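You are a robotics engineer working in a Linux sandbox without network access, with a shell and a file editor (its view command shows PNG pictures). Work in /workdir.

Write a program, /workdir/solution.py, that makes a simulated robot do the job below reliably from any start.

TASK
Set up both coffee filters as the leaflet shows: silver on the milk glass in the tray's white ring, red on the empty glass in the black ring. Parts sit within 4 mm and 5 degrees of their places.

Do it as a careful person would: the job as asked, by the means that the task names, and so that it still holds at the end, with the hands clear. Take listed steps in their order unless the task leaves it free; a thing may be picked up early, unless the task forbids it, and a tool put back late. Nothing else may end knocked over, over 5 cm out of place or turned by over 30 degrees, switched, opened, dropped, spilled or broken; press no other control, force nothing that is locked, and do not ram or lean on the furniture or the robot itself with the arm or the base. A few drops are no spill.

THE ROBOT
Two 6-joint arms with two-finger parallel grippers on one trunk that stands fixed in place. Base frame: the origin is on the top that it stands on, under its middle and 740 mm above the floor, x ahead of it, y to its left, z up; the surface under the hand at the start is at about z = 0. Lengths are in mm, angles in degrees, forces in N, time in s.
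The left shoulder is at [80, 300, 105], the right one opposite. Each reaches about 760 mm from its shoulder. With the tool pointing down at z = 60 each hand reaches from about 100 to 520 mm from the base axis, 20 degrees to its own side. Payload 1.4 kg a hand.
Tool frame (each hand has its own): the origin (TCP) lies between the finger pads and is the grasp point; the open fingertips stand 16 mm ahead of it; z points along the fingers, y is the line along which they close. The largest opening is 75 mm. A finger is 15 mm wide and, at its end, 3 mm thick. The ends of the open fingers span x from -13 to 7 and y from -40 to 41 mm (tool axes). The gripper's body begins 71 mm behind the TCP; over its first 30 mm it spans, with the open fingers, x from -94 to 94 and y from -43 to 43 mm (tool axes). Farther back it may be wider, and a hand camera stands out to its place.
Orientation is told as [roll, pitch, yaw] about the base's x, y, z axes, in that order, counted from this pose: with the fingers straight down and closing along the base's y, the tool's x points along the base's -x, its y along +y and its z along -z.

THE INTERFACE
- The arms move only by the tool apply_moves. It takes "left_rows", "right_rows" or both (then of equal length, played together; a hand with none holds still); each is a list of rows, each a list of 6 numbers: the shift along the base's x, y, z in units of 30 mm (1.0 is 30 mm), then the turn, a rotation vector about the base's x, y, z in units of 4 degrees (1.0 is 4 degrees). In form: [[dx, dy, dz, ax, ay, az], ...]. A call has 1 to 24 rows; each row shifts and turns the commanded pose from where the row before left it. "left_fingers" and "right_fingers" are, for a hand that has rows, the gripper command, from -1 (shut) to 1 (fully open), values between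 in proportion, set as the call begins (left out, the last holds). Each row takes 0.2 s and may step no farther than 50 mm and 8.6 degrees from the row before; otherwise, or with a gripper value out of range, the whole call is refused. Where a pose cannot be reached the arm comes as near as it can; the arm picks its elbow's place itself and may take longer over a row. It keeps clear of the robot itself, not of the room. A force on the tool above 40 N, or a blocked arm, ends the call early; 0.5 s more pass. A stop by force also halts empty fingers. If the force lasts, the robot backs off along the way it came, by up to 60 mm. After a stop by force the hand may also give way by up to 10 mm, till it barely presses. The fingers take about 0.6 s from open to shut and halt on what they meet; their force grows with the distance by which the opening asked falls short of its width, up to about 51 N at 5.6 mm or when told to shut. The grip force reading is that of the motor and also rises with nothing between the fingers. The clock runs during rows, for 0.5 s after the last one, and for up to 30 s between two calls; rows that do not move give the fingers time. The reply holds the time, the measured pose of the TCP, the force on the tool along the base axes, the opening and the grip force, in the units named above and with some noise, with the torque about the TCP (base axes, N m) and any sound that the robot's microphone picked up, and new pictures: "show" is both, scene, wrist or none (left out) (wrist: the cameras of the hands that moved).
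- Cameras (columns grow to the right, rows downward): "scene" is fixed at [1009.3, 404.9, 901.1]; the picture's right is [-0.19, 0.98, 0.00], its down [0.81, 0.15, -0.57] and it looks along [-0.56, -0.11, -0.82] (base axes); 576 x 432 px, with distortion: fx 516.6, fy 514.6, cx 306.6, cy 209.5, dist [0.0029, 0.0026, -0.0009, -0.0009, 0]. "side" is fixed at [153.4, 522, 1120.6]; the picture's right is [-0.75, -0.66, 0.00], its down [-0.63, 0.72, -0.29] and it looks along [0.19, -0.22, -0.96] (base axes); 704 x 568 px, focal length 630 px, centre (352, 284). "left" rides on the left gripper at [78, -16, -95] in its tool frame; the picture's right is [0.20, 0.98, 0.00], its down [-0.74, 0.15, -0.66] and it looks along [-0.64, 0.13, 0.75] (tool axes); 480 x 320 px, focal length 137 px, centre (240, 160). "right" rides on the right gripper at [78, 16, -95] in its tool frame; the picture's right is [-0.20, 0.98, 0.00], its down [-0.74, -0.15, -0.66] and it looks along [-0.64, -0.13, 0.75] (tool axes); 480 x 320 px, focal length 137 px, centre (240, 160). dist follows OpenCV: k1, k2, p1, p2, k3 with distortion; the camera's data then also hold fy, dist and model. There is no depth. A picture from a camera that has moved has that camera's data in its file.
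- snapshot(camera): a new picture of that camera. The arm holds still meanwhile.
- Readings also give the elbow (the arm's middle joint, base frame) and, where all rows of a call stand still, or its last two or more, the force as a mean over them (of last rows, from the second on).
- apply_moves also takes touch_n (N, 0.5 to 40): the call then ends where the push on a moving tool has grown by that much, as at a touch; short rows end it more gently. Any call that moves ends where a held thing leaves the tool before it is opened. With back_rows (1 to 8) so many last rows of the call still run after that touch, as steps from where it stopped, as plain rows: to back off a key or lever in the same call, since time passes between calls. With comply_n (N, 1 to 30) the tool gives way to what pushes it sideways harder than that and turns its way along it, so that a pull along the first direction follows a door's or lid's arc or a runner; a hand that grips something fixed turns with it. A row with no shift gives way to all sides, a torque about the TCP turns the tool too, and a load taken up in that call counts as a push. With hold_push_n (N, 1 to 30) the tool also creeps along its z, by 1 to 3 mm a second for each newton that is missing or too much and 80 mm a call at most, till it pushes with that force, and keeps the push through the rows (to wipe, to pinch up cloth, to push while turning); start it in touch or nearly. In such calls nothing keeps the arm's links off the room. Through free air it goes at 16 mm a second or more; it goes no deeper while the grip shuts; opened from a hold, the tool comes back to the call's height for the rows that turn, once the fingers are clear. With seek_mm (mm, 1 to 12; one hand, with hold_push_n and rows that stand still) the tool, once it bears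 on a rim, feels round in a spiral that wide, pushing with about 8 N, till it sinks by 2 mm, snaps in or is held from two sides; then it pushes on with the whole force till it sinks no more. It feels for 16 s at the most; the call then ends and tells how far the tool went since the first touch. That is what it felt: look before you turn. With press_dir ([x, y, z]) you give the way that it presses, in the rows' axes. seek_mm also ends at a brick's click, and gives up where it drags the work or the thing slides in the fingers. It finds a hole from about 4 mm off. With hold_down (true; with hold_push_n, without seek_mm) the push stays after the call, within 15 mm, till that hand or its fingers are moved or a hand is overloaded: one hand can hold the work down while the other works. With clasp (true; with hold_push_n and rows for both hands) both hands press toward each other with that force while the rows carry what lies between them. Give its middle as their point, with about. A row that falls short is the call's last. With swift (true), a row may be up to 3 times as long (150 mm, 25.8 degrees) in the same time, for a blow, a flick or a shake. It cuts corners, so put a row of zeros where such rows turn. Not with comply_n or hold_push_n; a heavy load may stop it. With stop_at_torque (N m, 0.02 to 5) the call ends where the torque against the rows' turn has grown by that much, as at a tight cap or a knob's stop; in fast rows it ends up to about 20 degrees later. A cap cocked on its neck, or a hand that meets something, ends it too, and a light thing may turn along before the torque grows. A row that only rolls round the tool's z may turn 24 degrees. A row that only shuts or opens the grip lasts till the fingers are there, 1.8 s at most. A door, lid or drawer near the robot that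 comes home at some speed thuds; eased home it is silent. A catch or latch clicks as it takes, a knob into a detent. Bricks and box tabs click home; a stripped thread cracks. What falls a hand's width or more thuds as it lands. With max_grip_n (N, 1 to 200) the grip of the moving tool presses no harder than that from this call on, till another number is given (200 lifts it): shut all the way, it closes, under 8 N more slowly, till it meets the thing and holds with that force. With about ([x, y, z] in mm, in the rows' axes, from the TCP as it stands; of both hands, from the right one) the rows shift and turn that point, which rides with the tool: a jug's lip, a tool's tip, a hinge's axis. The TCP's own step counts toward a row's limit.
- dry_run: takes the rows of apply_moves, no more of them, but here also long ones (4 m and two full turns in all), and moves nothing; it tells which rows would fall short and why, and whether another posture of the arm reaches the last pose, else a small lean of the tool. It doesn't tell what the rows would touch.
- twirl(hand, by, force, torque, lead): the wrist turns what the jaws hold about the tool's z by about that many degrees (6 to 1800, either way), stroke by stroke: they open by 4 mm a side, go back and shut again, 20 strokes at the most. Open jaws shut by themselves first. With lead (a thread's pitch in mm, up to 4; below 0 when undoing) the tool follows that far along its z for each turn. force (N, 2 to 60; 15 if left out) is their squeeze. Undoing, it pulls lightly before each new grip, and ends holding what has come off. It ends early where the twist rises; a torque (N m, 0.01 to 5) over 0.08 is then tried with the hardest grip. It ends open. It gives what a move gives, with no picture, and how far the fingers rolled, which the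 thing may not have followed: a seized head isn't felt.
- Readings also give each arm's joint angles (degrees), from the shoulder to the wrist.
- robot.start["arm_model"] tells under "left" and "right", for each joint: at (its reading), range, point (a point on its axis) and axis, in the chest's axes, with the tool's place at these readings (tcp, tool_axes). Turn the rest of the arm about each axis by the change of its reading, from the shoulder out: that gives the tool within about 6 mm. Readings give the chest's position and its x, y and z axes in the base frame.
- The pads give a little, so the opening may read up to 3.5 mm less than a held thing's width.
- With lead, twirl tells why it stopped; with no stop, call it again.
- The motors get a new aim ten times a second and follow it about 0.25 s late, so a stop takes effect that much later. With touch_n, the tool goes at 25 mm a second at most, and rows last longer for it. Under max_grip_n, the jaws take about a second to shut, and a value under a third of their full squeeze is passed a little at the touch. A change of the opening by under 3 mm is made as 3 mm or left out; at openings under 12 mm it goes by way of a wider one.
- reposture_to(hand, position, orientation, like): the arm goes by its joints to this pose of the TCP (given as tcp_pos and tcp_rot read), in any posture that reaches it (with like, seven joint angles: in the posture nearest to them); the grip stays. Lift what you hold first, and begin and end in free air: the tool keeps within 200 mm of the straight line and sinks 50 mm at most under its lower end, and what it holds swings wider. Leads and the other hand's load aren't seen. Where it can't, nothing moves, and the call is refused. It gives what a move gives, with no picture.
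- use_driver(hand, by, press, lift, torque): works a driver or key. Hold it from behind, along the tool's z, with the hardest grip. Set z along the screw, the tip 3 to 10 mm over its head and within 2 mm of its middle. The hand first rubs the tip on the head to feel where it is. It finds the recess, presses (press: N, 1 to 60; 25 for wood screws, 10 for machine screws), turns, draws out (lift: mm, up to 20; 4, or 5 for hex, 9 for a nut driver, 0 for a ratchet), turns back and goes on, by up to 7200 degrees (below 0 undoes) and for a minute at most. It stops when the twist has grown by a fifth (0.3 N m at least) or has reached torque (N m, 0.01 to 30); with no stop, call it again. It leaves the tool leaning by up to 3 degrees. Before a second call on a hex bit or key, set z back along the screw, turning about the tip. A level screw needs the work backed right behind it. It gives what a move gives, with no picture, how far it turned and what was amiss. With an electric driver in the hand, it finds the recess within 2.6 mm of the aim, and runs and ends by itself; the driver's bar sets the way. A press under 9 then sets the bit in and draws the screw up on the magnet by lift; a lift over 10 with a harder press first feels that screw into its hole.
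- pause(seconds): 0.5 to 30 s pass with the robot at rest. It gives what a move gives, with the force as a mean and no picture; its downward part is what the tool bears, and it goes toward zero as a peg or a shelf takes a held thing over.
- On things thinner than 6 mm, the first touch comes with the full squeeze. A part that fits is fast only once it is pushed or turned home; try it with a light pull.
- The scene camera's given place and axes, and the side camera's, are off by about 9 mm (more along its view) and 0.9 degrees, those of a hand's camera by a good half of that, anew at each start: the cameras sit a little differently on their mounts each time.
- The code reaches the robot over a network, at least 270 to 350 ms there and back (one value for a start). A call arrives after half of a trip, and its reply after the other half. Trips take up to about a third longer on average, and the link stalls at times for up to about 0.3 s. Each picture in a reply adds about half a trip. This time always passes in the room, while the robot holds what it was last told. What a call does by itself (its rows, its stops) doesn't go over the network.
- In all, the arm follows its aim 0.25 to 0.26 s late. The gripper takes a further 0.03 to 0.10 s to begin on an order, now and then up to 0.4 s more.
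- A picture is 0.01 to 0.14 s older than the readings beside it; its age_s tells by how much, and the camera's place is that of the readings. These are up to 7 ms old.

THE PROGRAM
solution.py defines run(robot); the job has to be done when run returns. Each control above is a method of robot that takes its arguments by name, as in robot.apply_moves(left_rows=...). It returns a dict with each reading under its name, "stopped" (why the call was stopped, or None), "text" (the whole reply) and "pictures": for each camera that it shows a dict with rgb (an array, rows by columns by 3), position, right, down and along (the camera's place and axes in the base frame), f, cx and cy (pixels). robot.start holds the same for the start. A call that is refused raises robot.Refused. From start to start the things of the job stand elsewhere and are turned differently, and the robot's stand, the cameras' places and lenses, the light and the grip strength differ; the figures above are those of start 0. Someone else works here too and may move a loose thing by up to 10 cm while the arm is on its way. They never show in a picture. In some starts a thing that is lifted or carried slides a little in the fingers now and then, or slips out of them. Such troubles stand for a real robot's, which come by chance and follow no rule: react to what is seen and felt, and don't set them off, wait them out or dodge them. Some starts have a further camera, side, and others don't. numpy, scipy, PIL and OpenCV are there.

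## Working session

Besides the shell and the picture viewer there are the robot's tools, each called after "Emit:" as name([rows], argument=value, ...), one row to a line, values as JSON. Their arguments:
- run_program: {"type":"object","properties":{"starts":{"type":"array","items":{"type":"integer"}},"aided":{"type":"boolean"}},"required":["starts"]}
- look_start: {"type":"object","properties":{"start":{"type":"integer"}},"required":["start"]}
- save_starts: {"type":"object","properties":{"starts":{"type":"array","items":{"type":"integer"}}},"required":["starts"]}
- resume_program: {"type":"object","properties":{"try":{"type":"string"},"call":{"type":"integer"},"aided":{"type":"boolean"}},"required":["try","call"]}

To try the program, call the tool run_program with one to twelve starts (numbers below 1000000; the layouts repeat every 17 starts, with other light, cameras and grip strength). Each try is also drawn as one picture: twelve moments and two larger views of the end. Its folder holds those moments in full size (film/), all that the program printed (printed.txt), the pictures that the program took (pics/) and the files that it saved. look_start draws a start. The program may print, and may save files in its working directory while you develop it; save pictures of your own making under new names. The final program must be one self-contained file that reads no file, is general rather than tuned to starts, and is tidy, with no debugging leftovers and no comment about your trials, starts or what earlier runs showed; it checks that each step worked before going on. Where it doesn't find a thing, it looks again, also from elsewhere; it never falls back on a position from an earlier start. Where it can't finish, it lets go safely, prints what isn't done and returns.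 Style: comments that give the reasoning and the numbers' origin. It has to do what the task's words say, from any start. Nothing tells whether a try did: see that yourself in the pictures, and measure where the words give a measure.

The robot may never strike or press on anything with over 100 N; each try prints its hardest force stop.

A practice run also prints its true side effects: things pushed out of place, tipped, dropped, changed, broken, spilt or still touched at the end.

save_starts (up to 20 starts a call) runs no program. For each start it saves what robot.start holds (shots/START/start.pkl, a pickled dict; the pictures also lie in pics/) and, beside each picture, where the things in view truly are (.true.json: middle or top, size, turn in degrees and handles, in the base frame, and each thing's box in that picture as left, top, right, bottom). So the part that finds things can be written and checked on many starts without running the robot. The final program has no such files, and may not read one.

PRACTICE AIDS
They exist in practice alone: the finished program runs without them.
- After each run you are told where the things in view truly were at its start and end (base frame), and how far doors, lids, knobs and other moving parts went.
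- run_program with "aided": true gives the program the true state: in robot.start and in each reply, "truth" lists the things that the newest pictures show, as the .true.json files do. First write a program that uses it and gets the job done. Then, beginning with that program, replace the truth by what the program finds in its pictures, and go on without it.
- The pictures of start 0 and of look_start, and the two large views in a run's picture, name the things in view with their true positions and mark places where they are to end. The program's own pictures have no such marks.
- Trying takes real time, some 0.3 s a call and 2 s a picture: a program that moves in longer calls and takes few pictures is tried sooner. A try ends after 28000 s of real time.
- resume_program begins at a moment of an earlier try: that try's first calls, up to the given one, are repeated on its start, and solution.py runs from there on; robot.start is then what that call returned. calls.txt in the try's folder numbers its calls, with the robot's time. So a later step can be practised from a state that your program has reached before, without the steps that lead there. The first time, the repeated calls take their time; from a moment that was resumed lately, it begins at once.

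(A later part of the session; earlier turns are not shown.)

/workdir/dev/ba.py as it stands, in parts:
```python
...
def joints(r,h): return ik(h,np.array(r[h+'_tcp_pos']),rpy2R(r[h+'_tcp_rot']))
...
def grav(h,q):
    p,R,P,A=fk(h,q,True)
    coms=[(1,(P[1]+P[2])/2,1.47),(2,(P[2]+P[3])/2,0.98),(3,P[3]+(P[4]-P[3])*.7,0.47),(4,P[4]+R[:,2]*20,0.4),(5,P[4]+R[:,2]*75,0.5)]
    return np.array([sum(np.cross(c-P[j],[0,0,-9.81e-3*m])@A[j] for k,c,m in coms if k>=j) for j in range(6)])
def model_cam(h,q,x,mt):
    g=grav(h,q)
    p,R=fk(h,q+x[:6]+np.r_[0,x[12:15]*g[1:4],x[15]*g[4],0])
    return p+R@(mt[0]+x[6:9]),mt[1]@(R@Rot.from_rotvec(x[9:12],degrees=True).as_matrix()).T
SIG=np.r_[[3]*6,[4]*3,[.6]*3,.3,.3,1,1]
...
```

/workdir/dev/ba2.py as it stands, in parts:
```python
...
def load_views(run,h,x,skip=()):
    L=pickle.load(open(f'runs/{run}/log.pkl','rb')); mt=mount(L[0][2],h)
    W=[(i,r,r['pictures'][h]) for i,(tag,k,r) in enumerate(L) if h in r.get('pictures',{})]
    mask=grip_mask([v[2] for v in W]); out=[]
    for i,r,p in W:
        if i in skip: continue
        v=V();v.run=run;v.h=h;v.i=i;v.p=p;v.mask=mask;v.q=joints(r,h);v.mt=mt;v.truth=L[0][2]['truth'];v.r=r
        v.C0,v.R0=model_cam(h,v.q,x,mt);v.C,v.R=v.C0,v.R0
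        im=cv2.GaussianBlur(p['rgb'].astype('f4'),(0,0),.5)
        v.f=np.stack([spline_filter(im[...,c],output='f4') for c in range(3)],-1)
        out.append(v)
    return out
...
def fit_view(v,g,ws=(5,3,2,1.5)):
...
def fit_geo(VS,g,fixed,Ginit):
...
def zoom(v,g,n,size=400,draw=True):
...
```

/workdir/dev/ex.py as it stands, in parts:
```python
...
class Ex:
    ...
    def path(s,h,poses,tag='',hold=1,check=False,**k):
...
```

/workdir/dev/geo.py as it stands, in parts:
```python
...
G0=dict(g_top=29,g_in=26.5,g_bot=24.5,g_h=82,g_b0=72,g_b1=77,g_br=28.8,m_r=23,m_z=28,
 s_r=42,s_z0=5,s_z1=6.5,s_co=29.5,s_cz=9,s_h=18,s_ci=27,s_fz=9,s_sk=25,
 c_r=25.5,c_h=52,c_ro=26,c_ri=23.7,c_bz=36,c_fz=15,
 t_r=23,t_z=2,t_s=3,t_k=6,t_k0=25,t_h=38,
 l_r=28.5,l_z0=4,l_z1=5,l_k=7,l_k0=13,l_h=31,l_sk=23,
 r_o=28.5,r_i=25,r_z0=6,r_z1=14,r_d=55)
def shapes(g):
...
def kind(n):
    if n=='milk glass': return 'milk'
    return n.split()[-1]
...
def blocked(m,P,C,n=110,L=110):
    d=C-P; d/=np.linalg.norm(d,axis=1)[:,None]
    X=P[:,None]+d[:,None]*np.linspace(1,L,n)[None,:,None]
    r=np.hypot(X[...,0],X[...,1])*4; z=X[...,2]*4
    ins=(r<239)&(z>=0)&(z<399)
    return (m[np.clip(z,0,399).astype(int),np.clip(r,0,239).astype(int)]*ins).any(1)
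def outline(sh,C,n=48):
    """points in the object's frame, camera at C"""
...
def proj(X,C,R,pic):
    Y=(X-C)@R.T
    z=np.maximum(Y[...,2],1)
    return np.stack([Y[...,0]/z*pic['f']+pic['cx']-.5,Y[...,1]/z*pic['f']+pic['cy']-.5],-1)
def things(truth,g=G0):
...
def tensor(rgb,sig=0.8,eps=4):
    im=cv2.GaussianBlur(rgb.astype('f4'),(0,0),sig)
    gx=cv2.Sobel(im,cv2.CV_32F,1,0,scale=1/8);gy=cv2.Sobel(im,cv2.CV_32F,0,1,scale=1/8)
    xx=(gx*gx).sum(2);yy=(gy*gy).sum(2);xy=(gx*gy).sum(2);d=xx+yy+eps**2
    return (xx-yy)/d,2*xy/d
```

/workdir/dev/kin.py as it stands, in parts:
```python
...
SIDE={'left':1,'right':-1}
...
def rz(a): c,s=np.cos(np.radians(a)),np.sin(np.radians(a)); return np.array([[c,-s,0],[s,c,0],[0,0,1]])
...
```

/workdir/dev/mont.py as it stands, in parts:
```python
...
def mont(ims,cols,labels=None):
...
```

Emit:
run_program(starts=[6,14,9], aided=true)

```text
start 6: the program ran to its end; ended at 285 s after 157 calls; force stops 0; side effects: none; picture: runs/004_start6/film.png
truly, at the start (base frame, mm): coffee tray middle [256.0, -10.0, 10.0], turned -94.0 degrees; milk glass middle [509.0, -235.0, 41.0], turned -12.0 degrees; silver filter saucer middle [108.0, 94.0, 9.0], turned -14.0 degrees; silver filter chamber middle [226.0, 392.0, 26.0], turned -111.0 degrees; silver filter tamper middle [165.0, -189.0, 19.0], turned -88.0 degrees; silver filter lid middle [398.0, 145.0, 16.0], turned -116.0 degrees; empty glass middle [269.0, 232.0, 41.0], turned 74.0 degrees; red filter saucer middle [231.0, -376.0, 9.0], turned 93.0 degrees; red filter chamber middle [401.0, -160.0, 26.0], turned 116.0 degrees; red filter tamper middle [319.0, 361.0, 19.0], turned 150.0 degrees; red filter lid middle [478.0, -499.0, 16.0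], turned -132.0 degrees; leaflet middle [610.0, 101.0, 133.0], turned -94.0 degrees
truly, at the end (base frame, mm): coffee tray middle [256.0, -10.0, 10.0], turned -94.0 degrees; milk glass middle [509.0, -235.0, 41.0], turned -12.0 degrees; silver filter saucer middle [108.0, 94.0, 9.0], turned -14.0 degrees; silver filter chamber middle [226.0, 392.0, 26.0], turned -111.0 degrees; silver filter tamper middle [165.0, -189.0, 19.0], turned -88.0 degrees; silver filter lid middle [398.0, 145.0, 16.0], turned -116.0 degrees; empty glass middle [269.0, 232.0, 41.0], turned 74.0 degrees; red filter saucer middle [231.0, -376.0, 9.0], turned 93.0 degrees; red filter chamber middle [401.0, -160.0, 26.0], turned 116.0 degrees; red filter tamper middle [319.0, 361.0, 19.0], turned 150.0 degrees; red filter lid middle [478.0, -499.0, 16.0], turned -132.0 degrees

start 14: the program ran to its end; ended at 257 s after 140 calls; force stops 0; side effects: none; picture: runs/004_start14/film.png
truly, at the start (base frame, mm): coffee tray middle [304.0, 87.0, 10.0], turned -90.0 degrees; milk glass middle [375.0, -260.0, 41.0], turned -119.0 degrees; silver filter saucer middle [459.0, 332.0, 9.0], turned 165.0 degrees; silver filter chamber middle [300.0, 294.0, 26.0], turned 15.0 degrees; silver filter tamper middle [141.0, 50.0, 19.0], turned 108.0 degrees; silver filter lid middle [133.0, 149.0, 16.0], turned 105.0 degrees; empty glass middle [444.0, 214.0, 41.0], turned -121.0 degrees; red filter saucer middle [271.0, -148.0, 9.0], turned -84.0 degrees; red filter chamber middle [159.0, -227.0, 26.0], turned -73.0 degrees; red filter tamper middle [210.0, 342.0, 19.0], turned 177.0 degrees; red filter lid middle [481.0, -317.0, 16.0], turned 90.0 degrees; leaflet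 middle [628.0, -8.0, 133.0], turned -83.0 degrees
truly, at the end (base frame, mm): coffee tray middle [304.0, 87.0, 10.0], turned -90.0 degrees; milk glass middle [375.0, -260.0, 41.0], turned -119.0 degrees; silver filter saucer middle [459.0, 332.0, 9.0], turned 165.0 degrees; silver filter chamber middle [325.0, 347.0, 26.0], turned 16.0 degrees; silver filter tamper middle [141.0, 50.0, 19.0], turned 108.0 degrees; silver filter lid middle [133.0, 149.0, 16.0], turned 105.0 degrees; empty glass middle [444.0, 214.0, 41.0], turned -121.0 degrees; red filter saucer middle [271.0, -148.0, 9.0], turned -84.0 degrees; red filter chamber middle [159.0, -227.0, 26.0], turned -73.0 degrees; red filter tamper middle [210.0, 342.0, 19.0], turned 177.0 degrees; red filter lid middle [481.0, -317.0, 16.0], turned 90.0 degrees

start 9: the program ran to its end; ended at 302 s after 159 calls; force stops 0; side effects: none; picture: runs/004_start9/film.png
truly, at the start (base frame, mm): coffee tray middle [345.0, -255.0, 10.0], turned 107.0 degrees; milk glass middle [129.0, -417.0, 41.0], turned -75.0 degrees; silver filter saucer middle [242.0, -43.0, 9.0], turned -78.0 degrees; silver filter chamber middle [475.0, -4.0, 26.0], turned 84.0 degrees; silver filter tamper middle [138.0, -105.0, 19.0], turned -114.0 degrees; silver filter lid middle [234.0, 290.0, 16.0], turned -176.0 degrees; empty glass middle [421.0, 294.0, 41.0], turned 15.0 degrees; red filter saucer middle [255.0, -631.0, 9.0], turned -18.0 degrees; red filter chamber middle [274.0, -502.0, 26.0], turned -168.0 degrees; red filter tamper middle [91.0, 144.0, 19.0], turned -76.0 degrees; red filter lid middle [397.0, -478.0, 16.0], turned -37.0 degrees; leaflet middle [645.0, -60.0, 133.0], turned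 -91.0 degrees
truly, at the end (base frame, mm): coffee tray middle [345.0, -255.0, 10.0], turned 107.0 degrees; milk glass middle [129.0, -417.0, 41.0], turned -75.0 degrees; silver filter saucer middle [242.0, -43.0, 9.0], turned -78.0 degrees; silver filter chamber middle [475.0, -4.0, 26.0], turned 84.0 degrees; silver filter tamper middle [138.0, -105.0, 19.0], turned -114.0 degrees; silver filter lid middle [234.0, 290.0, 16.0], turned -176.0 degrees; empty glass middle [484.0, 235.0, 41.0], turned 4.0 degrees; red filter saucer middle [255.0, -631.0, 9.0], turned -18.0 degrees; red filter chamber middle [274.0, -502.0, 26.0], turned -168.0 degrees; red filter tamper middle [91.0, 144.0, 19.0], turned -76.0 degrees; red filter lid middle [397.0, -478.0, 16.0], turned -37.0 degrees
```

```bash
cd /workdir; grep -h dry runs/004_*/out.txt | cut -c1-190 | head -14; cat > tmp/a.py <<'E'
import sys; sys.path.insert(0,'dev')
from ba import *
np.set_printoptions(precision=2,suppress=True,linewidth=170,sign=' ',floatmode='fixed')
for run in('004_start6','004_start14','004_start9'):
    L=pickle.load(open(f'runs/{run}/log.pkl','rb'));T={t['name']:t['centre'] for t in L[0][2]['truth']}
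    for i,(tag,k,r) in enumerate(L):
        for t in r.get('truth',[]):
            if t['centre']!=T.get(t['name'],t['centre']): print(run,i,tag,r['time_s'],t['name'],T[t['name']],t['centre'],r['left_tcp_pos'])
            T[t['name']]=t['centre']
h='right';q0=None
L=pickle.load(open(f'runs/004_start6/log.pkl','rb'))
for i,(tag,k,r) in enumerate(L):
    if tag=='park': q0=ik(h,*k['cmd'][h])
    if tag=='ramp':
        qc=ik(h,*k['cmd'][h]);q=joints(r,h); print((qc-q0)[:2],'  q',q-q0,' err',q-qc)
E
python3 tmp/a.py
```

```text
dry silver filter tamper [140. -56.  50.] right hand would fall short: row 11 (row 11: the arm would meet the robot's body; short by 17.0 mm and 0.0 degrees; no clear posture reaches the las
004_start14 22 silver filter chamber 92.6 silver filter chamber [300.0, 294.0, 26.0] [324.0, 347.0, 26.0] [336.8, 301.1, 51.0]
004_start14 23 silver filter chamber up 94.8 silver filter chamber [324.0, 347.0, 26.0] [325.0, 347.0, 26.0] [344.1, 300.8, 77.5]
004_start9 18 empty glass 80.3 empty glass [421.0, 294.0, 41.0] [483.0, 235.0, 41.0] [457.0, 271.5, 70.8]
004_start9 19 empty glass up 82.3 empty glass [483.0, 235.0, 41.0] [484.0, 235.0, 41.0] [460.9, 269.3, 93.1]
[ 0.15  0.25]   q [ 0.40  0.63  0.97 -0.40  0.05 -0.09]  err [ 0.25  0.38  0.72 -0.65 -0.15 -0.29]
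[ 0.30  0.50]   q [ 0.36  0.68  0.87 -0.05  0.03 -0.12]  err [ 0.06  0.18  0.37 -0.55 -0.37 -0.52]
[ 0.45  0.75]   q [ 0.37  0.70  0.87  0.04  0.09  0.07]  err [-0.08 -0.05  0.12 -0.71 -0.51 -0.53]
[ 0.60  1.00]   q [ 0.46  0.70  0.92  0.28  0.09  0.07]  err [-0.14 -0.30 -0.08 -0.72 -0.71 -0.73]
[ 0.75  1.25]   q [ 0.61  0.69  1.00  0.62  0.22  0.50]  err [-0.14 -0.56 -0.25 -0.63 -0.78 -0.50]
[ 0.90  1.50]   q [ 0.68  0.86  0.87  0.78  0.63  0.57]  err [-0.22 -0.64 -0.63 -0.72 -0.57 -0.63]
[ 1.05  1.75]   q [ 0.65  0.87  0.97  0.98  0.64  0.64]  err [-0.40 -0.88 -0.78 -0.77 -0.76 -0.76]
[ 1.20  2.00]   q [ 0.67  1.15  1.30  1.28  0.88  0.86]  err [-0.53 -0.85 -0.70 -0.72 -0.72 -0.74]
[ 1.05  1.75]   q [ 0.69  1.13  1.31  1.28  0.91  0.97]  err [-0.36 -0.62 -0.44 -0.47 -0.49 -0.43]
[ 0.90  1.50]   q [ 0.66  1.14  1.31  1.28  0.91  0.94]  err [-0.24 -0.36 -0.19 -0.22 -0.29 -0.26]
[ 0.75  1.25]   q [ 0.65  1.16  1.26  1.31  0.90  0.93]  err [-0.10 -0.09  0.01  0.06 -0.10 -0.07]
[ 0.60  1.00]   q [ 0.64  1.18  1.24  1.30  0.90  0.92]  err [ 0.04  0.18  0.24  0.30  0.10  0.12]
[ 0.45  0.75]   q [ 0.54  1.10  1.31  1.22  0.90  0.92]  err [ 0.09  0.35  0.56  0.47  0.30  0.32]
[ 0.30  0.50]   q [ 0.46  1.05  1.32  1.15  0.78  0.84]  err [ 0.16  0.55  0.82  0.65  0.38  0.44]
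[ 0.15  0.25]   q [ 0.51  1.08  0.89  1.15  0.71  0.89]  err [ 0.36  0.83  0.64  0.90  0.51  0.69]
[ 0.00 -0.00]   q [ 0.35  1.01  0.90  0.90  0.45  0.64]  err [ 0.35  1.01  0.90  0.90  0.45  0.64]
[-0.15 -0.25]   q [ 0.37  0.68  0.88  0.46  0.51  0.46]  err [ 0.52  0.93  1.13  0.71  0.71  0.66]
[-0.30 -0.50]   q [ 0.00  0.59  0.49  0.32  0.01  0.11]  err [ 0.30  1.09  0.99  0.82  0.41  0.51]
[-0.45 -0.75]   q [-0.04  0.23  0.49 -0.02 -0.02 -0.03]  err [ 0.41  0.98  1.24  0.73  0.58  0.57]
[-0.60 -1.00]   q [-0.08  0.10 -0.12  0.02  0.00 -0.26]  err [ 0.52  1.10  0.88  1.02  0.80  0.54]
[-0.75 -1.25]   q [-0.23  0.03 -0.60 -0.03 -0.31 -0.31]  err [ 0.52  1.28  0.65  1.22  0.69  0.69]
[-0.90 -1.50]   q [-0.38 -0.35 -0.61 -0.34 -0.42 -0.64]  err [ 0.52  1.15  0.89  1.16  0.78  0.56]
[-1.05 -1.75]   q [-0.52 -0.91 -0.77 -0.92 -0.61 -0.87]  err [ 0.53  0.84  0.98  0.83  0.79  0.53]
[-1.20 -2.00]   q [-1.00 -1.12 -0.90 -1.28 -1.20 -1.31]  err [ 0.20  0.88  1.10  0.72  0.40  0.29]
[-1.05 -1.75]   q [-0.97 -1.09 -0.95 -1.26 -1.19 -1.28]  err [ 0.08  0.66  0.80  0.49  0.21  0.12]
[-0.90 -1.50]   q [-0.75 -1.03 -1.00 -1.17 -1.18 -1.26]  err [ 0.15  0.47  0.50  0.33  0.02 -0.06]
[-0.75 -1.25]   q [-0.81 -1.02 -1.01 -1.17 -1.26 -1.22]  err [-0.06  0.23  0.24  0.08 -0.26 -0.22]
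[-0.60 -1.00]   q [-0.82 -1.03 -1.00 -1.17 -1.23 -1.14]  err [-0.22 -0.03 -0.00 -0.17 -0.43 -0.34]
[-0.45 -0.75]   q [-0.71 -1.05 -0.93 -1.22 -1.19 -1.04]  err [-0.26 -0.30 -0.18 -0.47 -0.59 -0.44]
[-0.30 -0.50]   q [-0.73 -0.97 -1.00 -1.12 -1.19 -1.06]  err [-0.43 -0.47 -0.50 -0.62 -0.79 -0.66]
[-0.15 -0.25]   q [-0.68 -0.97 -0.96 -0.88 -0.93 -0.92]  err [-0.53 -0.72 -0.71 -0.63 -0.73 -0.72]
[ 0.00 -0.00]   q [-0.23 -0.73 -0.93 -0.45 -0.43 -0.41]  err [-0.23 -0.73 -0.93 -0.45 -0.43 -0.41]
[ 0.15  0.25]   q [-0.15 -0.56 -0.59 -0.35 -0.20 -0.33]  err [-0.30 -0.81 -0.84 -0.60 -0.40 -0.53]
[ 0.30  0.50]   q [-0.13 -0.21 -0.50  0.01 -0.13 -0.12]  err [-0.43 -0.71 -1.00 -0.49 -0.53 -0.52]
[ 0.45  0.75]   q [-0.03 -0.09  0.06  0.03  0.02  0.06]  err [-0.48 -0.84 -0.69 -0.72 -0.58 -0.54]
[ 0.60  1.00]   q [ 0.30  0.21  0.23  0.36  0.38  0.57]  err [-0.30 -0.79 -0.77 -0.64 -0.42 -0.23]
[ 0.75  1.25]   q [ 0.43  0.52  0.45  0.64  0.57  0.61]  err [-0.32 -0.73 -0.80 -0.61 -0.43 -0.39]
[ 0.90  1.50]   q [ 0.51  0.85  0.56  0.92  0.84  0.88]  err [-0.39 -0.65 -0.94 -0.58 -0.36 -0.32]
[ 1.05  1.75]   q [ 0.76  0.94  1.00  1.10  0.93  0.94]  err [-0.29 -0.81 -0.75 -0.65 -0.47 -0.46]
[ 1.20  2.00]   q [ 0.95  1.34  1.17  1.33  1.18  1.22]  err [-0.25 -0.66 -0.83 -0.67 -0.42 -0.38]
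```

```bash
cd /workdir; python3 - <<'E'
s=open('dev/ba2.py').read()
s=s.replace("    for i,r,p in W:\n        if i in skip: continue","    T={}\n    for i,r,p in W:\n        T.update({t['name']:t for t in r['truth']})\n        if i in skip: continue").replace("v.truth=L[0][2]['truth']","v.truth=list(T.values())")
s+='''
def coarse(VS,g,w=30):
    S=shapes(g); M={k:occ(s['solid']) if s['solid'] else None for k,s in S.items()}; obs=[]
    for v in VS:
        A,B=tensor(v.p['rgb']);A=np.pad(A*(1-v.mask),100);B=np.pad(B*(1-v.mask),100);C,R,p=v.C0,v.R0,v.p
        for n,c in things(v.truth,g).items():
            d=c+[0,0,15]-C;D=np.linalg.norm(d)
            if D>400 or D<110 or d@R[2]<0.6*D or kind(n) in('glass','milk'): continue
            P,T,K,I=outline(S[kind(n)],C-c)
            K&=~blocked(M[kind(n)],P,C-c)
            P=P[K]+c;T=T[K];u=proj(P,C,R,p);t=proj(P+T*.1,C,R,p)-u
            if not((u[:,0]>0)&(u[:,0]<479)&(u[:,1]>0)&(u[:,1]<319)).all(): continue
            al=np.arctan2(t[:,0],-t[:,1])
            sc=sum(A[y-w:y+w+1,x-w:x+w+1]*np.cos(2*a)+B[y-w:y+w+1,x-w:x+w+1]*np.sin(2*a) for (x,y),a in zip(np.round(u).astype(int)+100,al))/len(u)
            sc=cv2.GaussianBlur(sc,(0,0),1.)
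            y,x=np.unravel_index(sc.argmax(),sc.shape);X=P.mean(0)
            if sc.max()>.4: obs.append((v,X,proj(X,C,R,p)+[x-w,y-w]))
    return obs
def global_from_coarse(obs,x0):
    def res(x):
        cams={id(o[0]):o[0] for o in obs};cams={k:model_cam(v.h,v.q,x,v.mt) for k,v in cams.items()}
        return np.r_[np.concatenate([(proj(o[1],*cams[id(o[0])],o[0].p)-o[2])/1.5 for o in obs]),x/SIG*2]
    r=least_squares(res,x0,loss='soft_l1',f_scale=2);r=least_squares(res,r.x,loss='cauchy',f_scale=2)
    return r.x,np.median(np.abs(r.fun[:-16]))*1.5
def setx(VS,x):
    for v in VS: v.C0,v.R0=model_cam(v.h,v.q,x,v.mt);v.C,v.R=v.C0,v.R0
'''
open('dev/ba2.py','w').write(s)
E
cat > tmp/b.py <<'E'
import sys; sys.path.insert(0,'dev')
from ba2 import *; from mont import mont
np.set_printoptions(precision=2,suppress=True,linewidth=170)
g=pickle.load(open('tmp/vs.pkl','rb'))[1]
g.update(r_o=31,r_i=27,r_d=60,r_z0=7,r_z1=15,s_r=42,s_co=29.5,s_ci=27.5,s_z0=5,s_z1=6.5,s_cz=8,s_fz=9,t_r=23);Gi=dict(g)
VS=[]
for run in('004_start6','004_start14','004_start9'):
    for h in SIDE:
        x=np.zeros(16);W=load_views(run,h,x)
        for w in(30,10):
            ob=coarse(W,g,w);x,m=global_from_coarse(ob,x);setx(W,x)
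        print(run,h,len(W),len(ob),round(m,2),x);VS+=W
for it in range(8):
    for v in VS: fit_view(v,g,(4,3,2) if it<3 else (2,1.5))
    g=fit_geo(VS,g,('g_h','s_h','c_h','t_h','l_h','s_sk','l_sk','s_r'),Gi)
    print(it,np.median([v.med for v in VS if v.obs]),sum(v.med>.6 for v in VS if v.obs))
print({k:round(float(x),2) for k,x in g.items()})
pickle.dump((VS,g),open('tmp/vs2.pkl','wb'))
E
cat > tmp/c.py <<'E'
import sys; sys.path.insert(0,'dev')
from ba2 import *; from mont import mont
VS,g=pickle.load(open('tmp/vs2.pkl','rb'))
ims=[];lab=[]
for kd in('glass','milk','saucer','chamber','tamper','lid','ring'):
    c=sorted([(-o[1].sum()/o[5],k,o[0]) for k,v in enumerate(VS) for o in v.obs if kind(o[0])==kd])[::2][:{'glass':2,'milk':2,'saucer':5,'ring':4,'chamber':3}.get(kd,2)]
    for _,k,n in c: ims.append(zoom(VS[k],g,n,370));lab.append(f'{k} {VS[k].med:.2f}')
cv2.imwrite('tmp/m.png',mont(ims,5,lab))
E
time python3 tmp/b.py; python3 tmp/c.py
```

```text
004_start6 left 29 49 0.98 [-1.05  1.04 -0.32 -0.03 -1.44 -4.51 -0.15 -0.04  4.08  0.04 -0.13  0.06 -0.05  0.01  0.11 -0.33]
004_start6 right 29 56 1.19 [ 0.48 -0.99  0.33 -1.28  1.78  0.31  2.4   7.84  1.96  1.58 -0.14 -0.05  0.14  0.03  0.24  0.03]
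004_start14 left 33 58 2.21 [ 0.99 -2.56  2.29 -1.37 -0.57 -0.37  0.02  6.17  0.68  0.11 -3.57 -0.08  0.31 -0.11 -0.6   0.26]
004_start14 right 17 27 0.76 [ 0.77  0.6   0.3  -1.07  1.72 -1.56 -1.88  0.82  4.19  0.12  0.13 -0.1   0.02 -0.01 -0.14 -0.05]
004_start9 left 21 29 0.79 [-0.04 -0.68  0.68 -1.19  1.35  1.54  1.7  -1.05  0.34  0.05  0.09 -0.01  0.04  0.06 -0.42  0.04]
004_start9 right 37 74 1.82 [  1.11   0.81  -1.47   0.86   1.49   0.13   5.38  -5.77   5.45  -1.47   0.19   0.11  -0.1    0.08   1.4  -15.42]
0 0.4659902454591046 30
1 0.4358341574920682 21
2 0.39351320843165644 16
3 0.3673174560689627 1
4 0.3500037018608469 2
5 0.34827216207901535 2
6 0.3306476691088692 2
7 0.33226764175326123 1
{'g_top': 28.89, 'g_in': 26.21, 'g_bot': 24.31, 'g_h': 82.0, 'g_b0': 72.97, 'g_b1': 76.95, 'g_br': 28.46, 'm_r': 23.16, 'm_z': 28.04, 's_r': 42.0, 's_z0': 6.74, 's_z1': 8.66, 's_co': 29.41, 's_cz': 8.82, 's_h': 18.0, 's_ci': 27.82, 's_fz': 7.98, 's_sk': 25.0, 'c_r': 24.92, 'c_h': 52.0, 'c_ro': 25.95, 'c_ri': 23.89, 'c_bz': 36.0, 'c_fz': 16.32, 't_r': 22.56, 't_z': 2.35, 't_s': 2.9, 't_k': 5.86, 't_k0': 25.0, 't_h': 38.0, 'l_r': 28.33, 'l_z0': 6.73, 'l_z1': 7.74, 'l_k': 6.88, 'l_k0': 13.06, 'l_h': 31.0, 'l_sk': 23.0, 'r_o': 30.77, 'r_i': 27.2, 'r_z0': 7.64, 'r_z1': 16.67, 'r_d': 60.44}
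real	3m24.202s
user	3m18.664s
sys	0m2.215s
```

View /workdir/tmp/m.png

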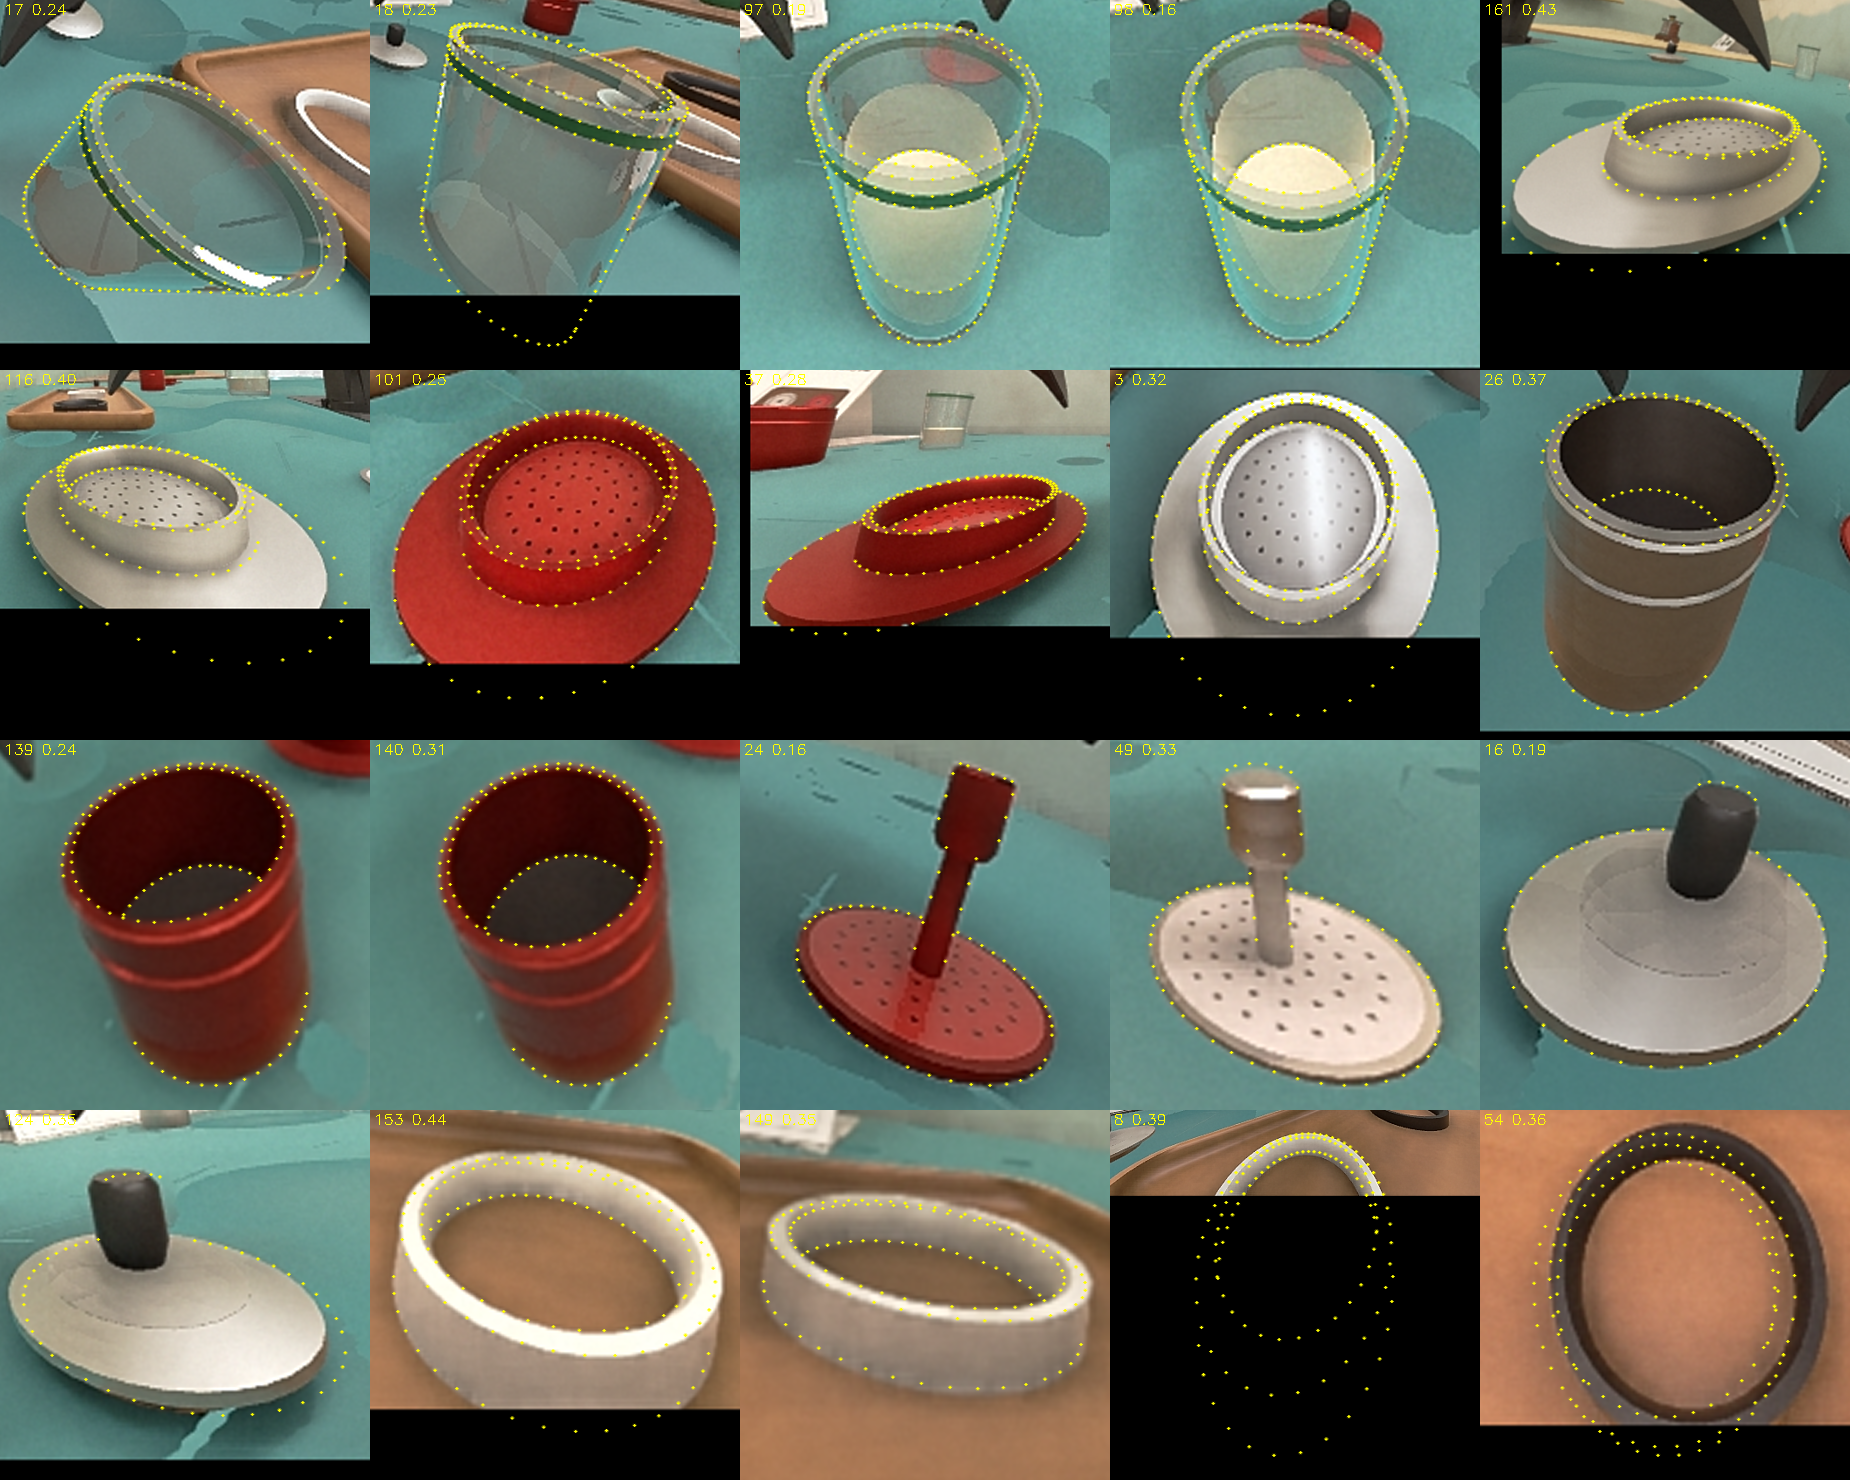

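```bash
cd /workdir; cat > tmp/b.py <<'E'
import sys; sys.path.insert(0,'dev')
import geo,ba2
from ba2 import *; from mont import mont
np.set_printoptions(precision=2,suppress=True,linewidth=170)
g=pickle.load(open('tmp/vs2.pkl','rb'))[1];Gi=dict(g)
th=geo.things
ba2.things=lambda t,g=G0:{k:v for k,v in th(t,g).items() if 'ring' not in k}
VS=[];ims=[]
for run in('004_start6','004_start14','004_start9'):
    for h in SIDE:
        x=np.zeros(16);W=load_views(run,h,x)
        for w in(30,10):
            ob=coarse(W,g,w);x,m=global_from_coarse(ob,x);setx(W,x)
        print(run,h,len(W),len(ob),round(m,2),x);VS+=W
        for v in W: fit_view(v,g,(4,3,2,1.5))
        t=[t for t in W[0].truth if t['name']=='coffee tray'][0];c=np.array(t['centre'][:2]+[16]);Rz=rz(t['yaw'])
        acc=0;wt=0
        for v in W:
            X,Y=np.meshgrid(np.arange(-140,140,.5),np.arange(80,-80,-.5));P=np.stack([X,Y,0*X],-1)@Rz.T+c
            u=proj(P,v.C,v.R,v.p).astype('f4');d=P-v.C;D=np.linalg.norm(d,axis=2)
            w=cv2.remap(1-v.mask,u[...,0],u[...,1],cv2.INTER_NEAREST)*(d@v.R[2]>20)*(-d[...,2]/D)**4/D**2
            acc=acc+cv2.remap(v.p['rgb'][...,::-1].copy(),u[...,0],u[...,1],cv2.INTER_LINEAR)*w[...,None];wt=wt+w
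        im=(acc/(wt[...,None]+1e-20)).astype('u1')
        for x in range(-120,121,20): cv2.line(im,(280+2*x,150),(280+2*x,170),(0,255,255))
        for y in range(-60,61,20): cv2.line(im,(270,160+2*y),(290,160+2*y),(0,255,255))
        ims.append(im)
cv2.imwrite('tmp/m.png',mont(ims,2))
pickle.dump((VS,g),open('tmp/vs3.pkl','wb'))
E
time python3 tmp/b.py
```

```text
004_start6 left 29 33 0.87 [-0.63  0.69 -0.05 -0.19 -1.31 -4.1  -0.14  0.73  3.17 -0.19 -0.04  0.02 -0.02 -0.01  0.   -0.21]
004_start6 right 29 41 1.08 [ 0.45 -1.07  0.15 -0.98  1.61  0.2   2.67  7.42  2.69  1.74 -0.28 -0.05  0.14  0.04  0.11 -0.04]
004_start14 left 33 43 1.68 [-0.02 -3.42  1.86 -1.15 -0.08 -1.63  0.98  9.65  1.64  2.06 -2.27 -0.02  0.36 -0.12 -1.07 -0.01]
004_start14 right 17 17 0.5 [ 0.58  0.   -0.05 -0.95  1.49 -1.56 -0.01  1.02  5.19 -0.02  0.09 -0.1   0.07  0.02  0.03 -0.05]
004_start9 left 21 22 0.92 [-0.01 -0.28  0.21 -0.9   1.31  1.4   2.49 -1.3   0.58  0.05  0.12 -0.    0.    0.06 -0.19  0.09]
004_start9 right 37 57 1.87 [  0.1    0.65  -0.61  -0.01   0.64  -0.66   8.09  -2.02   2.1   -1.01   0.25   0.07  -0.08   0.05   0.69 -18.09]
real	1m10.346s
user	1m8.706s
sys	0m1.760s
```

View /workdir/tmp/m.png

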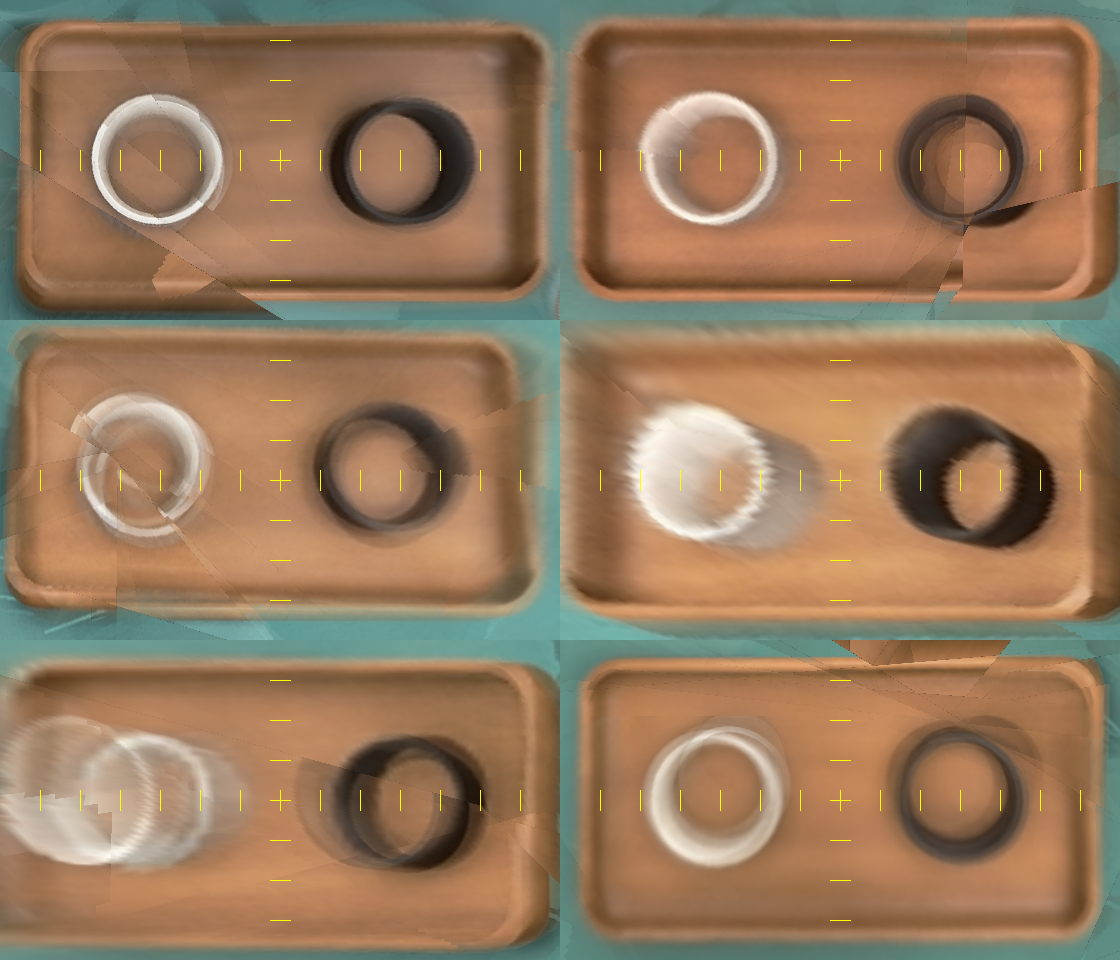

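```bash
cd /workdir; cat >> dev/ba2.py <<'E'
def view_points(v,g,C,Dmax=450):
    S=shapes(g);M={k:occ(s['solid']) if s['solid'] else None for k,s in S.items()};PP=[];TT=[]
    for n,c in things(v.truth,g).items():
        d=c+[0,0,15]-C;D=np.linalg.norm(d)
        if D>Dmax or d@v.R[2]<0.4*D: continue
        P,T,K,I=outline(S[kind(n)],C-c,int(np.clip(6000/D,12,48)//4*4))
        if M[kind(n)] is not None: K&=~blocked(M[kind(n)],P,C-c)
        PP.append(P[K]+c);TT.append(T[K])
    return (np.vstack(PP),np.vstack(TT)) if PP else (None,None)
def multistart(v,g,x,rng):
    P,T=view_points(v,g,v.C0)
    if P is None: return
    u=proj(P,v.C0,v.R0,v.p);t=proj(P+T*.1,v.C0,v.R0,v.p)-u;al=np.arctan2(t[:,0],-t[:,1])
    best=np.zeros(6)
    for sig,sp,n in((1.5,1,500),(1.2,.4,300),(.9,.15,200)):
        A,B=tensor(v.p['rgb'],sig);A*=1-v.mask;B*=1-v.mask
        p,R,PJ,AJ=fk(v.h,v.q+x[:6],True)
        dq=best+rng.normal(size=(n,6))*np.array([.5,.5,.5,.8,1.8,1.8])*sp;dq[0]=best
        X=P-np.einsum('kj,jnd->knd',np.radians(dq),np.cross(AJ[:,None],P[None]-PJ[:,None]))
        u=proj(X,v.C0,v.R0,v.p).astype('f4')
        sc=(cv2.remap(A,u[...,0],u[...,1],1)*np.cos(2*al)+cv2.remap(B,u[...,0],u[...,1],1)*np.sin(2*al)).sum(1)
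        best=dq[sc.argmax()]
    x2=x.copy();x2[:6]+=best;v.C,v.R=model_cam(v.h,v.q,x2,v.mt)
E
cat > tmp/b.py <<'E'
import sys; sys.path.insert(0,'dev')
from ba2 import *; from mont import mont
np.set_printoptions(precision=2,suppress=True,linewidth=170)
VS,g=pickle.load(open('tmp/vs3.pkl','rb'))
g.update(r_d=62,r_o=31.5,r_i=27.5,r_z0=7,r_z1=17);Gi=dict(g);rng=np.random.default_rng(0)
X={('004_start6','left'):[-0.63,0.69,-0.05,-0.19,-1.31,-4.1,-0.14,0.73,3.17],('004_start6','right'):[.45,-.3,.2,-.98,1.6,.2,2.6,2,2.7],('004_start14','left'):[0,-1,1,-1.15,0,-1.6,1,0,1.6],('004_start14','right'):[.58,0.4,0,-.95,1.49,-1.56,0,1,5],('004_start9','left'):[0,-.28,.2,-.9,1.3,1.4,2.5,-1.3,.6],('004_start9','right'):[.1,.3,-.3,.3,.64,-.66,6,-2,2]}
for v in VS:
    x=np.r_[X[v.run,v.h],np.zeros(7)];setx([v],x);multistart(v,g,x,rng)
for it in range(5):
    for v in VS: fit_view(v,g,(3,2,1.5) if it<1 else (2,1.5))
    g=fit_geo(VS,g,('g_h','s_h','c_h','t_h','l_h','s_sk','l_sk','s_r'),Gi)
    print(it,np.median([v.med for v in VS if v.obs]),sum(v.med>.4 for v in VS if v.obs))
print({k:round(float(x),2) for k,x in g.items()})
pickle.dump((VS,g),open('tmp/vs4.pkl','wb'))
E
cat > tmp/c.py <<'E'
import sys; sys.path.insert(0,'dev')
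from ba2 import *
np.set_printoptions(precision=2,suppress=True,linewidth=170,sign=' ',floatmode='fixed')
VS,g=pickle.load(open('tmp/vs4.pkl','rb'))
for run,h in(('004_start14','left'),('004_start9','right')):
    L=pickle.load(open(f'runs/{run}/log.pkl','rb'))
    for v in VS:
        if (v.run,v.h)!=(run,h) or not v.obs or len(v.obs)<3 or v.i==0 or v.med>.35: continue
        Rt=v.R.T@v.mt[1];p=v.C-Rt@v.mt[0]
        print(v.i,len(v.obs),'%.2f'%v.med,ik(h,p,Rt)-v.q,'fric',(v.q-ik(h,*L[v.i][1]['cmd'][h]))[[0,4,5]],'g',grav(h,v.q)[3:5],'q',v.q[4:].round())
    print()
E
time python3 tmp/b.py; python3 tmp/c.py
```

```text
0 0.3189456865220738 52
1 0.2945608127391577 47
2 0.27750097418679387 39
3 0.28593707550328606 42
4 0.2871131338606101 39
{'g_top': 28.82, 'g_in': 26.13, 'g_bot': 24.09, 'g_h': 82.0, 'g_b0': 72.92, 'g_b1': 76.94, 'g_br': 28.36, 'm_r': 23.12, 'm_z': 28.03, 's_r': 42.0, 's_z0': 7.15, 's_z1': 8.86, 's_co': 29.44, 's_cz': 9.0, 's_h': 18.0, 's_ci': 27.85, 's_fz': 7.64, 's_sk': 25.0, 'c_r': 24.93, 'c_h': 52.0, 'c_ro': 25.98, 'c_ri': 23.9, 'c_bz': 36.0, 'c_fz': 16.32, 't_r': 22.58, 't_z': 1.99, 't_s': 2.89, 't_k': 5.84, 't_k0': 25.01, 't_h': 38.0, 'l_r': 28.19, 'l_z0': 7.17, 'l_z1': 8.27, 'l_k': 6.9, 'l_k0': 13.04, 'l_h': 31.0, 'l_sk': 23.0, 'r_o': 31.59, 'r_i': 27.81, 'r_z0': 7.63, 'r_z1': 17.66, 'r_d': 61.92}
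3 4 0.30 [ 2.55 -3.41  5.72 -9.77  0.75 -0.34] fric [ 0.19 -0.38 -0.54] g [ 0.66  0.06] q [ 81.00 -17.00]
7 5 0.29 [ 3.78 -4.00  2.03 -4.06  1.79  2.83] fric [ 0.38 -0.26 -0.52] g [ 0.73  0.06] q [ 81.00 -30.00]
13 6 0.35 [ 1.85 -4.46  4.79 -5.64  0.61  1.06] fric [-0.44 -0.74 -1.06] g [ 0.32 -0.03] q [ 94.00  11.00]
18 3 0.27 [ 0.99 -5.05  4.56 -4.83  0.93 -0.03] fric [-0.59 -0.73  0.66] g [ 0.83 -0.02] q [ 93.00 -19.00]
19 3 0.25 [ 1.25 -5.12  4.70 -5.04  0.93 -0.20] fric [ 0.20  0.26 -0.65] g [ 0.84 -0.02] q [ 93.00 -16.00]
23 4 0.28 [-0.92 -6.26  5.14 -4.72 -0.23 -1.19] fric [-0.48 -0.36  0.46] g [ 0.52  0.04] q [ 84.00   5.00]

26 4 0.29 [ 1.18 -0.10  0.65  1.18 -1.23  0.02] fric [ 0.41 -0.27 -0.78] g [ 0.03  0.00] q [ 90.00  30.00]
27 6 0.33 [ 1.39  0.16  0.54  0.97 -0.12  0.94] fric [ 0.49  1.07  1.05] g [ 0.55  0.16] q [ 67.00 -61.00]
31 4 0.28 [ 0.12  0.62 -0.38  1.17 -0.55 -0.11] fric [ 0.10  0.89  1.30] g [ 0.22  0.02] q [ 88.00 -29.00]
32 3 0.27 [ 0.60  0.41  0.07  1.41 -0.58  0.02] fric [ 0.23  0.85 -0.73] g [ 0.63  0.03] q [ 86.00   6.00]
33 3 0.27 [ 0.23  0.39  0.17  1.25 -0.77  0.06] fric [-0.19 -0.12  0.70] g [ 0.63  0.02] q [ 86.00   6.00]
35 3 0.28 [ 0.56  0.85 -0.93  2.08 -0.82 -0.23] fric [ 0.39 -0.72 -0.60] g [ 0.29 -0.01] q [ 91.00  23.00]
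51 4 0.31 [-1.12  1.23 -1.61  2.33  0.39 -1.49] fric [-0.26  0.69  0.89] g [ 0.11  0.00] q [ 89.00 -41.00]
53 3 0.33 [-1.14  0.56  0.03  1.17 -0.60 -1.62] fric [ 0.05 -0.01  0.49] g [ 0.80 -0.01] q [ 92.00   4.00]
54 3 0.25 [-1.89  0.94 -0.12  1.06 -1.69 -2.23] fric [-0.36 -0.80  0.88] g [ 1.12 -0.06] q [105.00 -14.00]
56 4 0.29 [-2.65 -0.61  1.42  0.51 -1.37 -3.30] fric [-0.68 -0.91 -1.15] g [ 0.77 -0.04] q [ 97.00  15.00]
57 4 0.32 [-2.25 -0.94  1.69  0.40 -0.76 -2.87] fric [-0.22  0.65  0.91] g [ 0.78 -0.04] q [ 97.00  13.00]

real	1m16.014s
user	1m14.812s
sys	0m1.278s
```

```bash
cd /workdir; cat > tmp/c.py <<'E'
import sys; sys.path.insert(0,'dev')
from ba2 import *; from mont import mont
VS,g=pickle.load(open('tmp/vs4.pkl','rb'))
ims=[];lab=[]
for v in [v for v in VS if (v.run,v.h)==('004_start14','left')][1::3][:9]:
    im=v.p['rgb'][:,:,::-1].copy()
    for C,R,col in((v.p['position'],np.array([v.p['right'],v.p['down'],v.p['along']]),(255,0,255)),(v.C,v.R,(0,255,255))):
        P,T=view_points(v,g,C,700)
        for a in proj(P,C,R,v.p).clip(-99,999): cv2.circle(im,tuple(int(x*16) for x in a),8,col,-1,shift=4)
    ims.append(im[:240]);lab.append(f'{v.i} {v.med:.2f}')
cv2.imwrite('tmp/m.png',mont(ims,3,lab))
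E
python3 tmp/c.py
```

```text
(no output)
```

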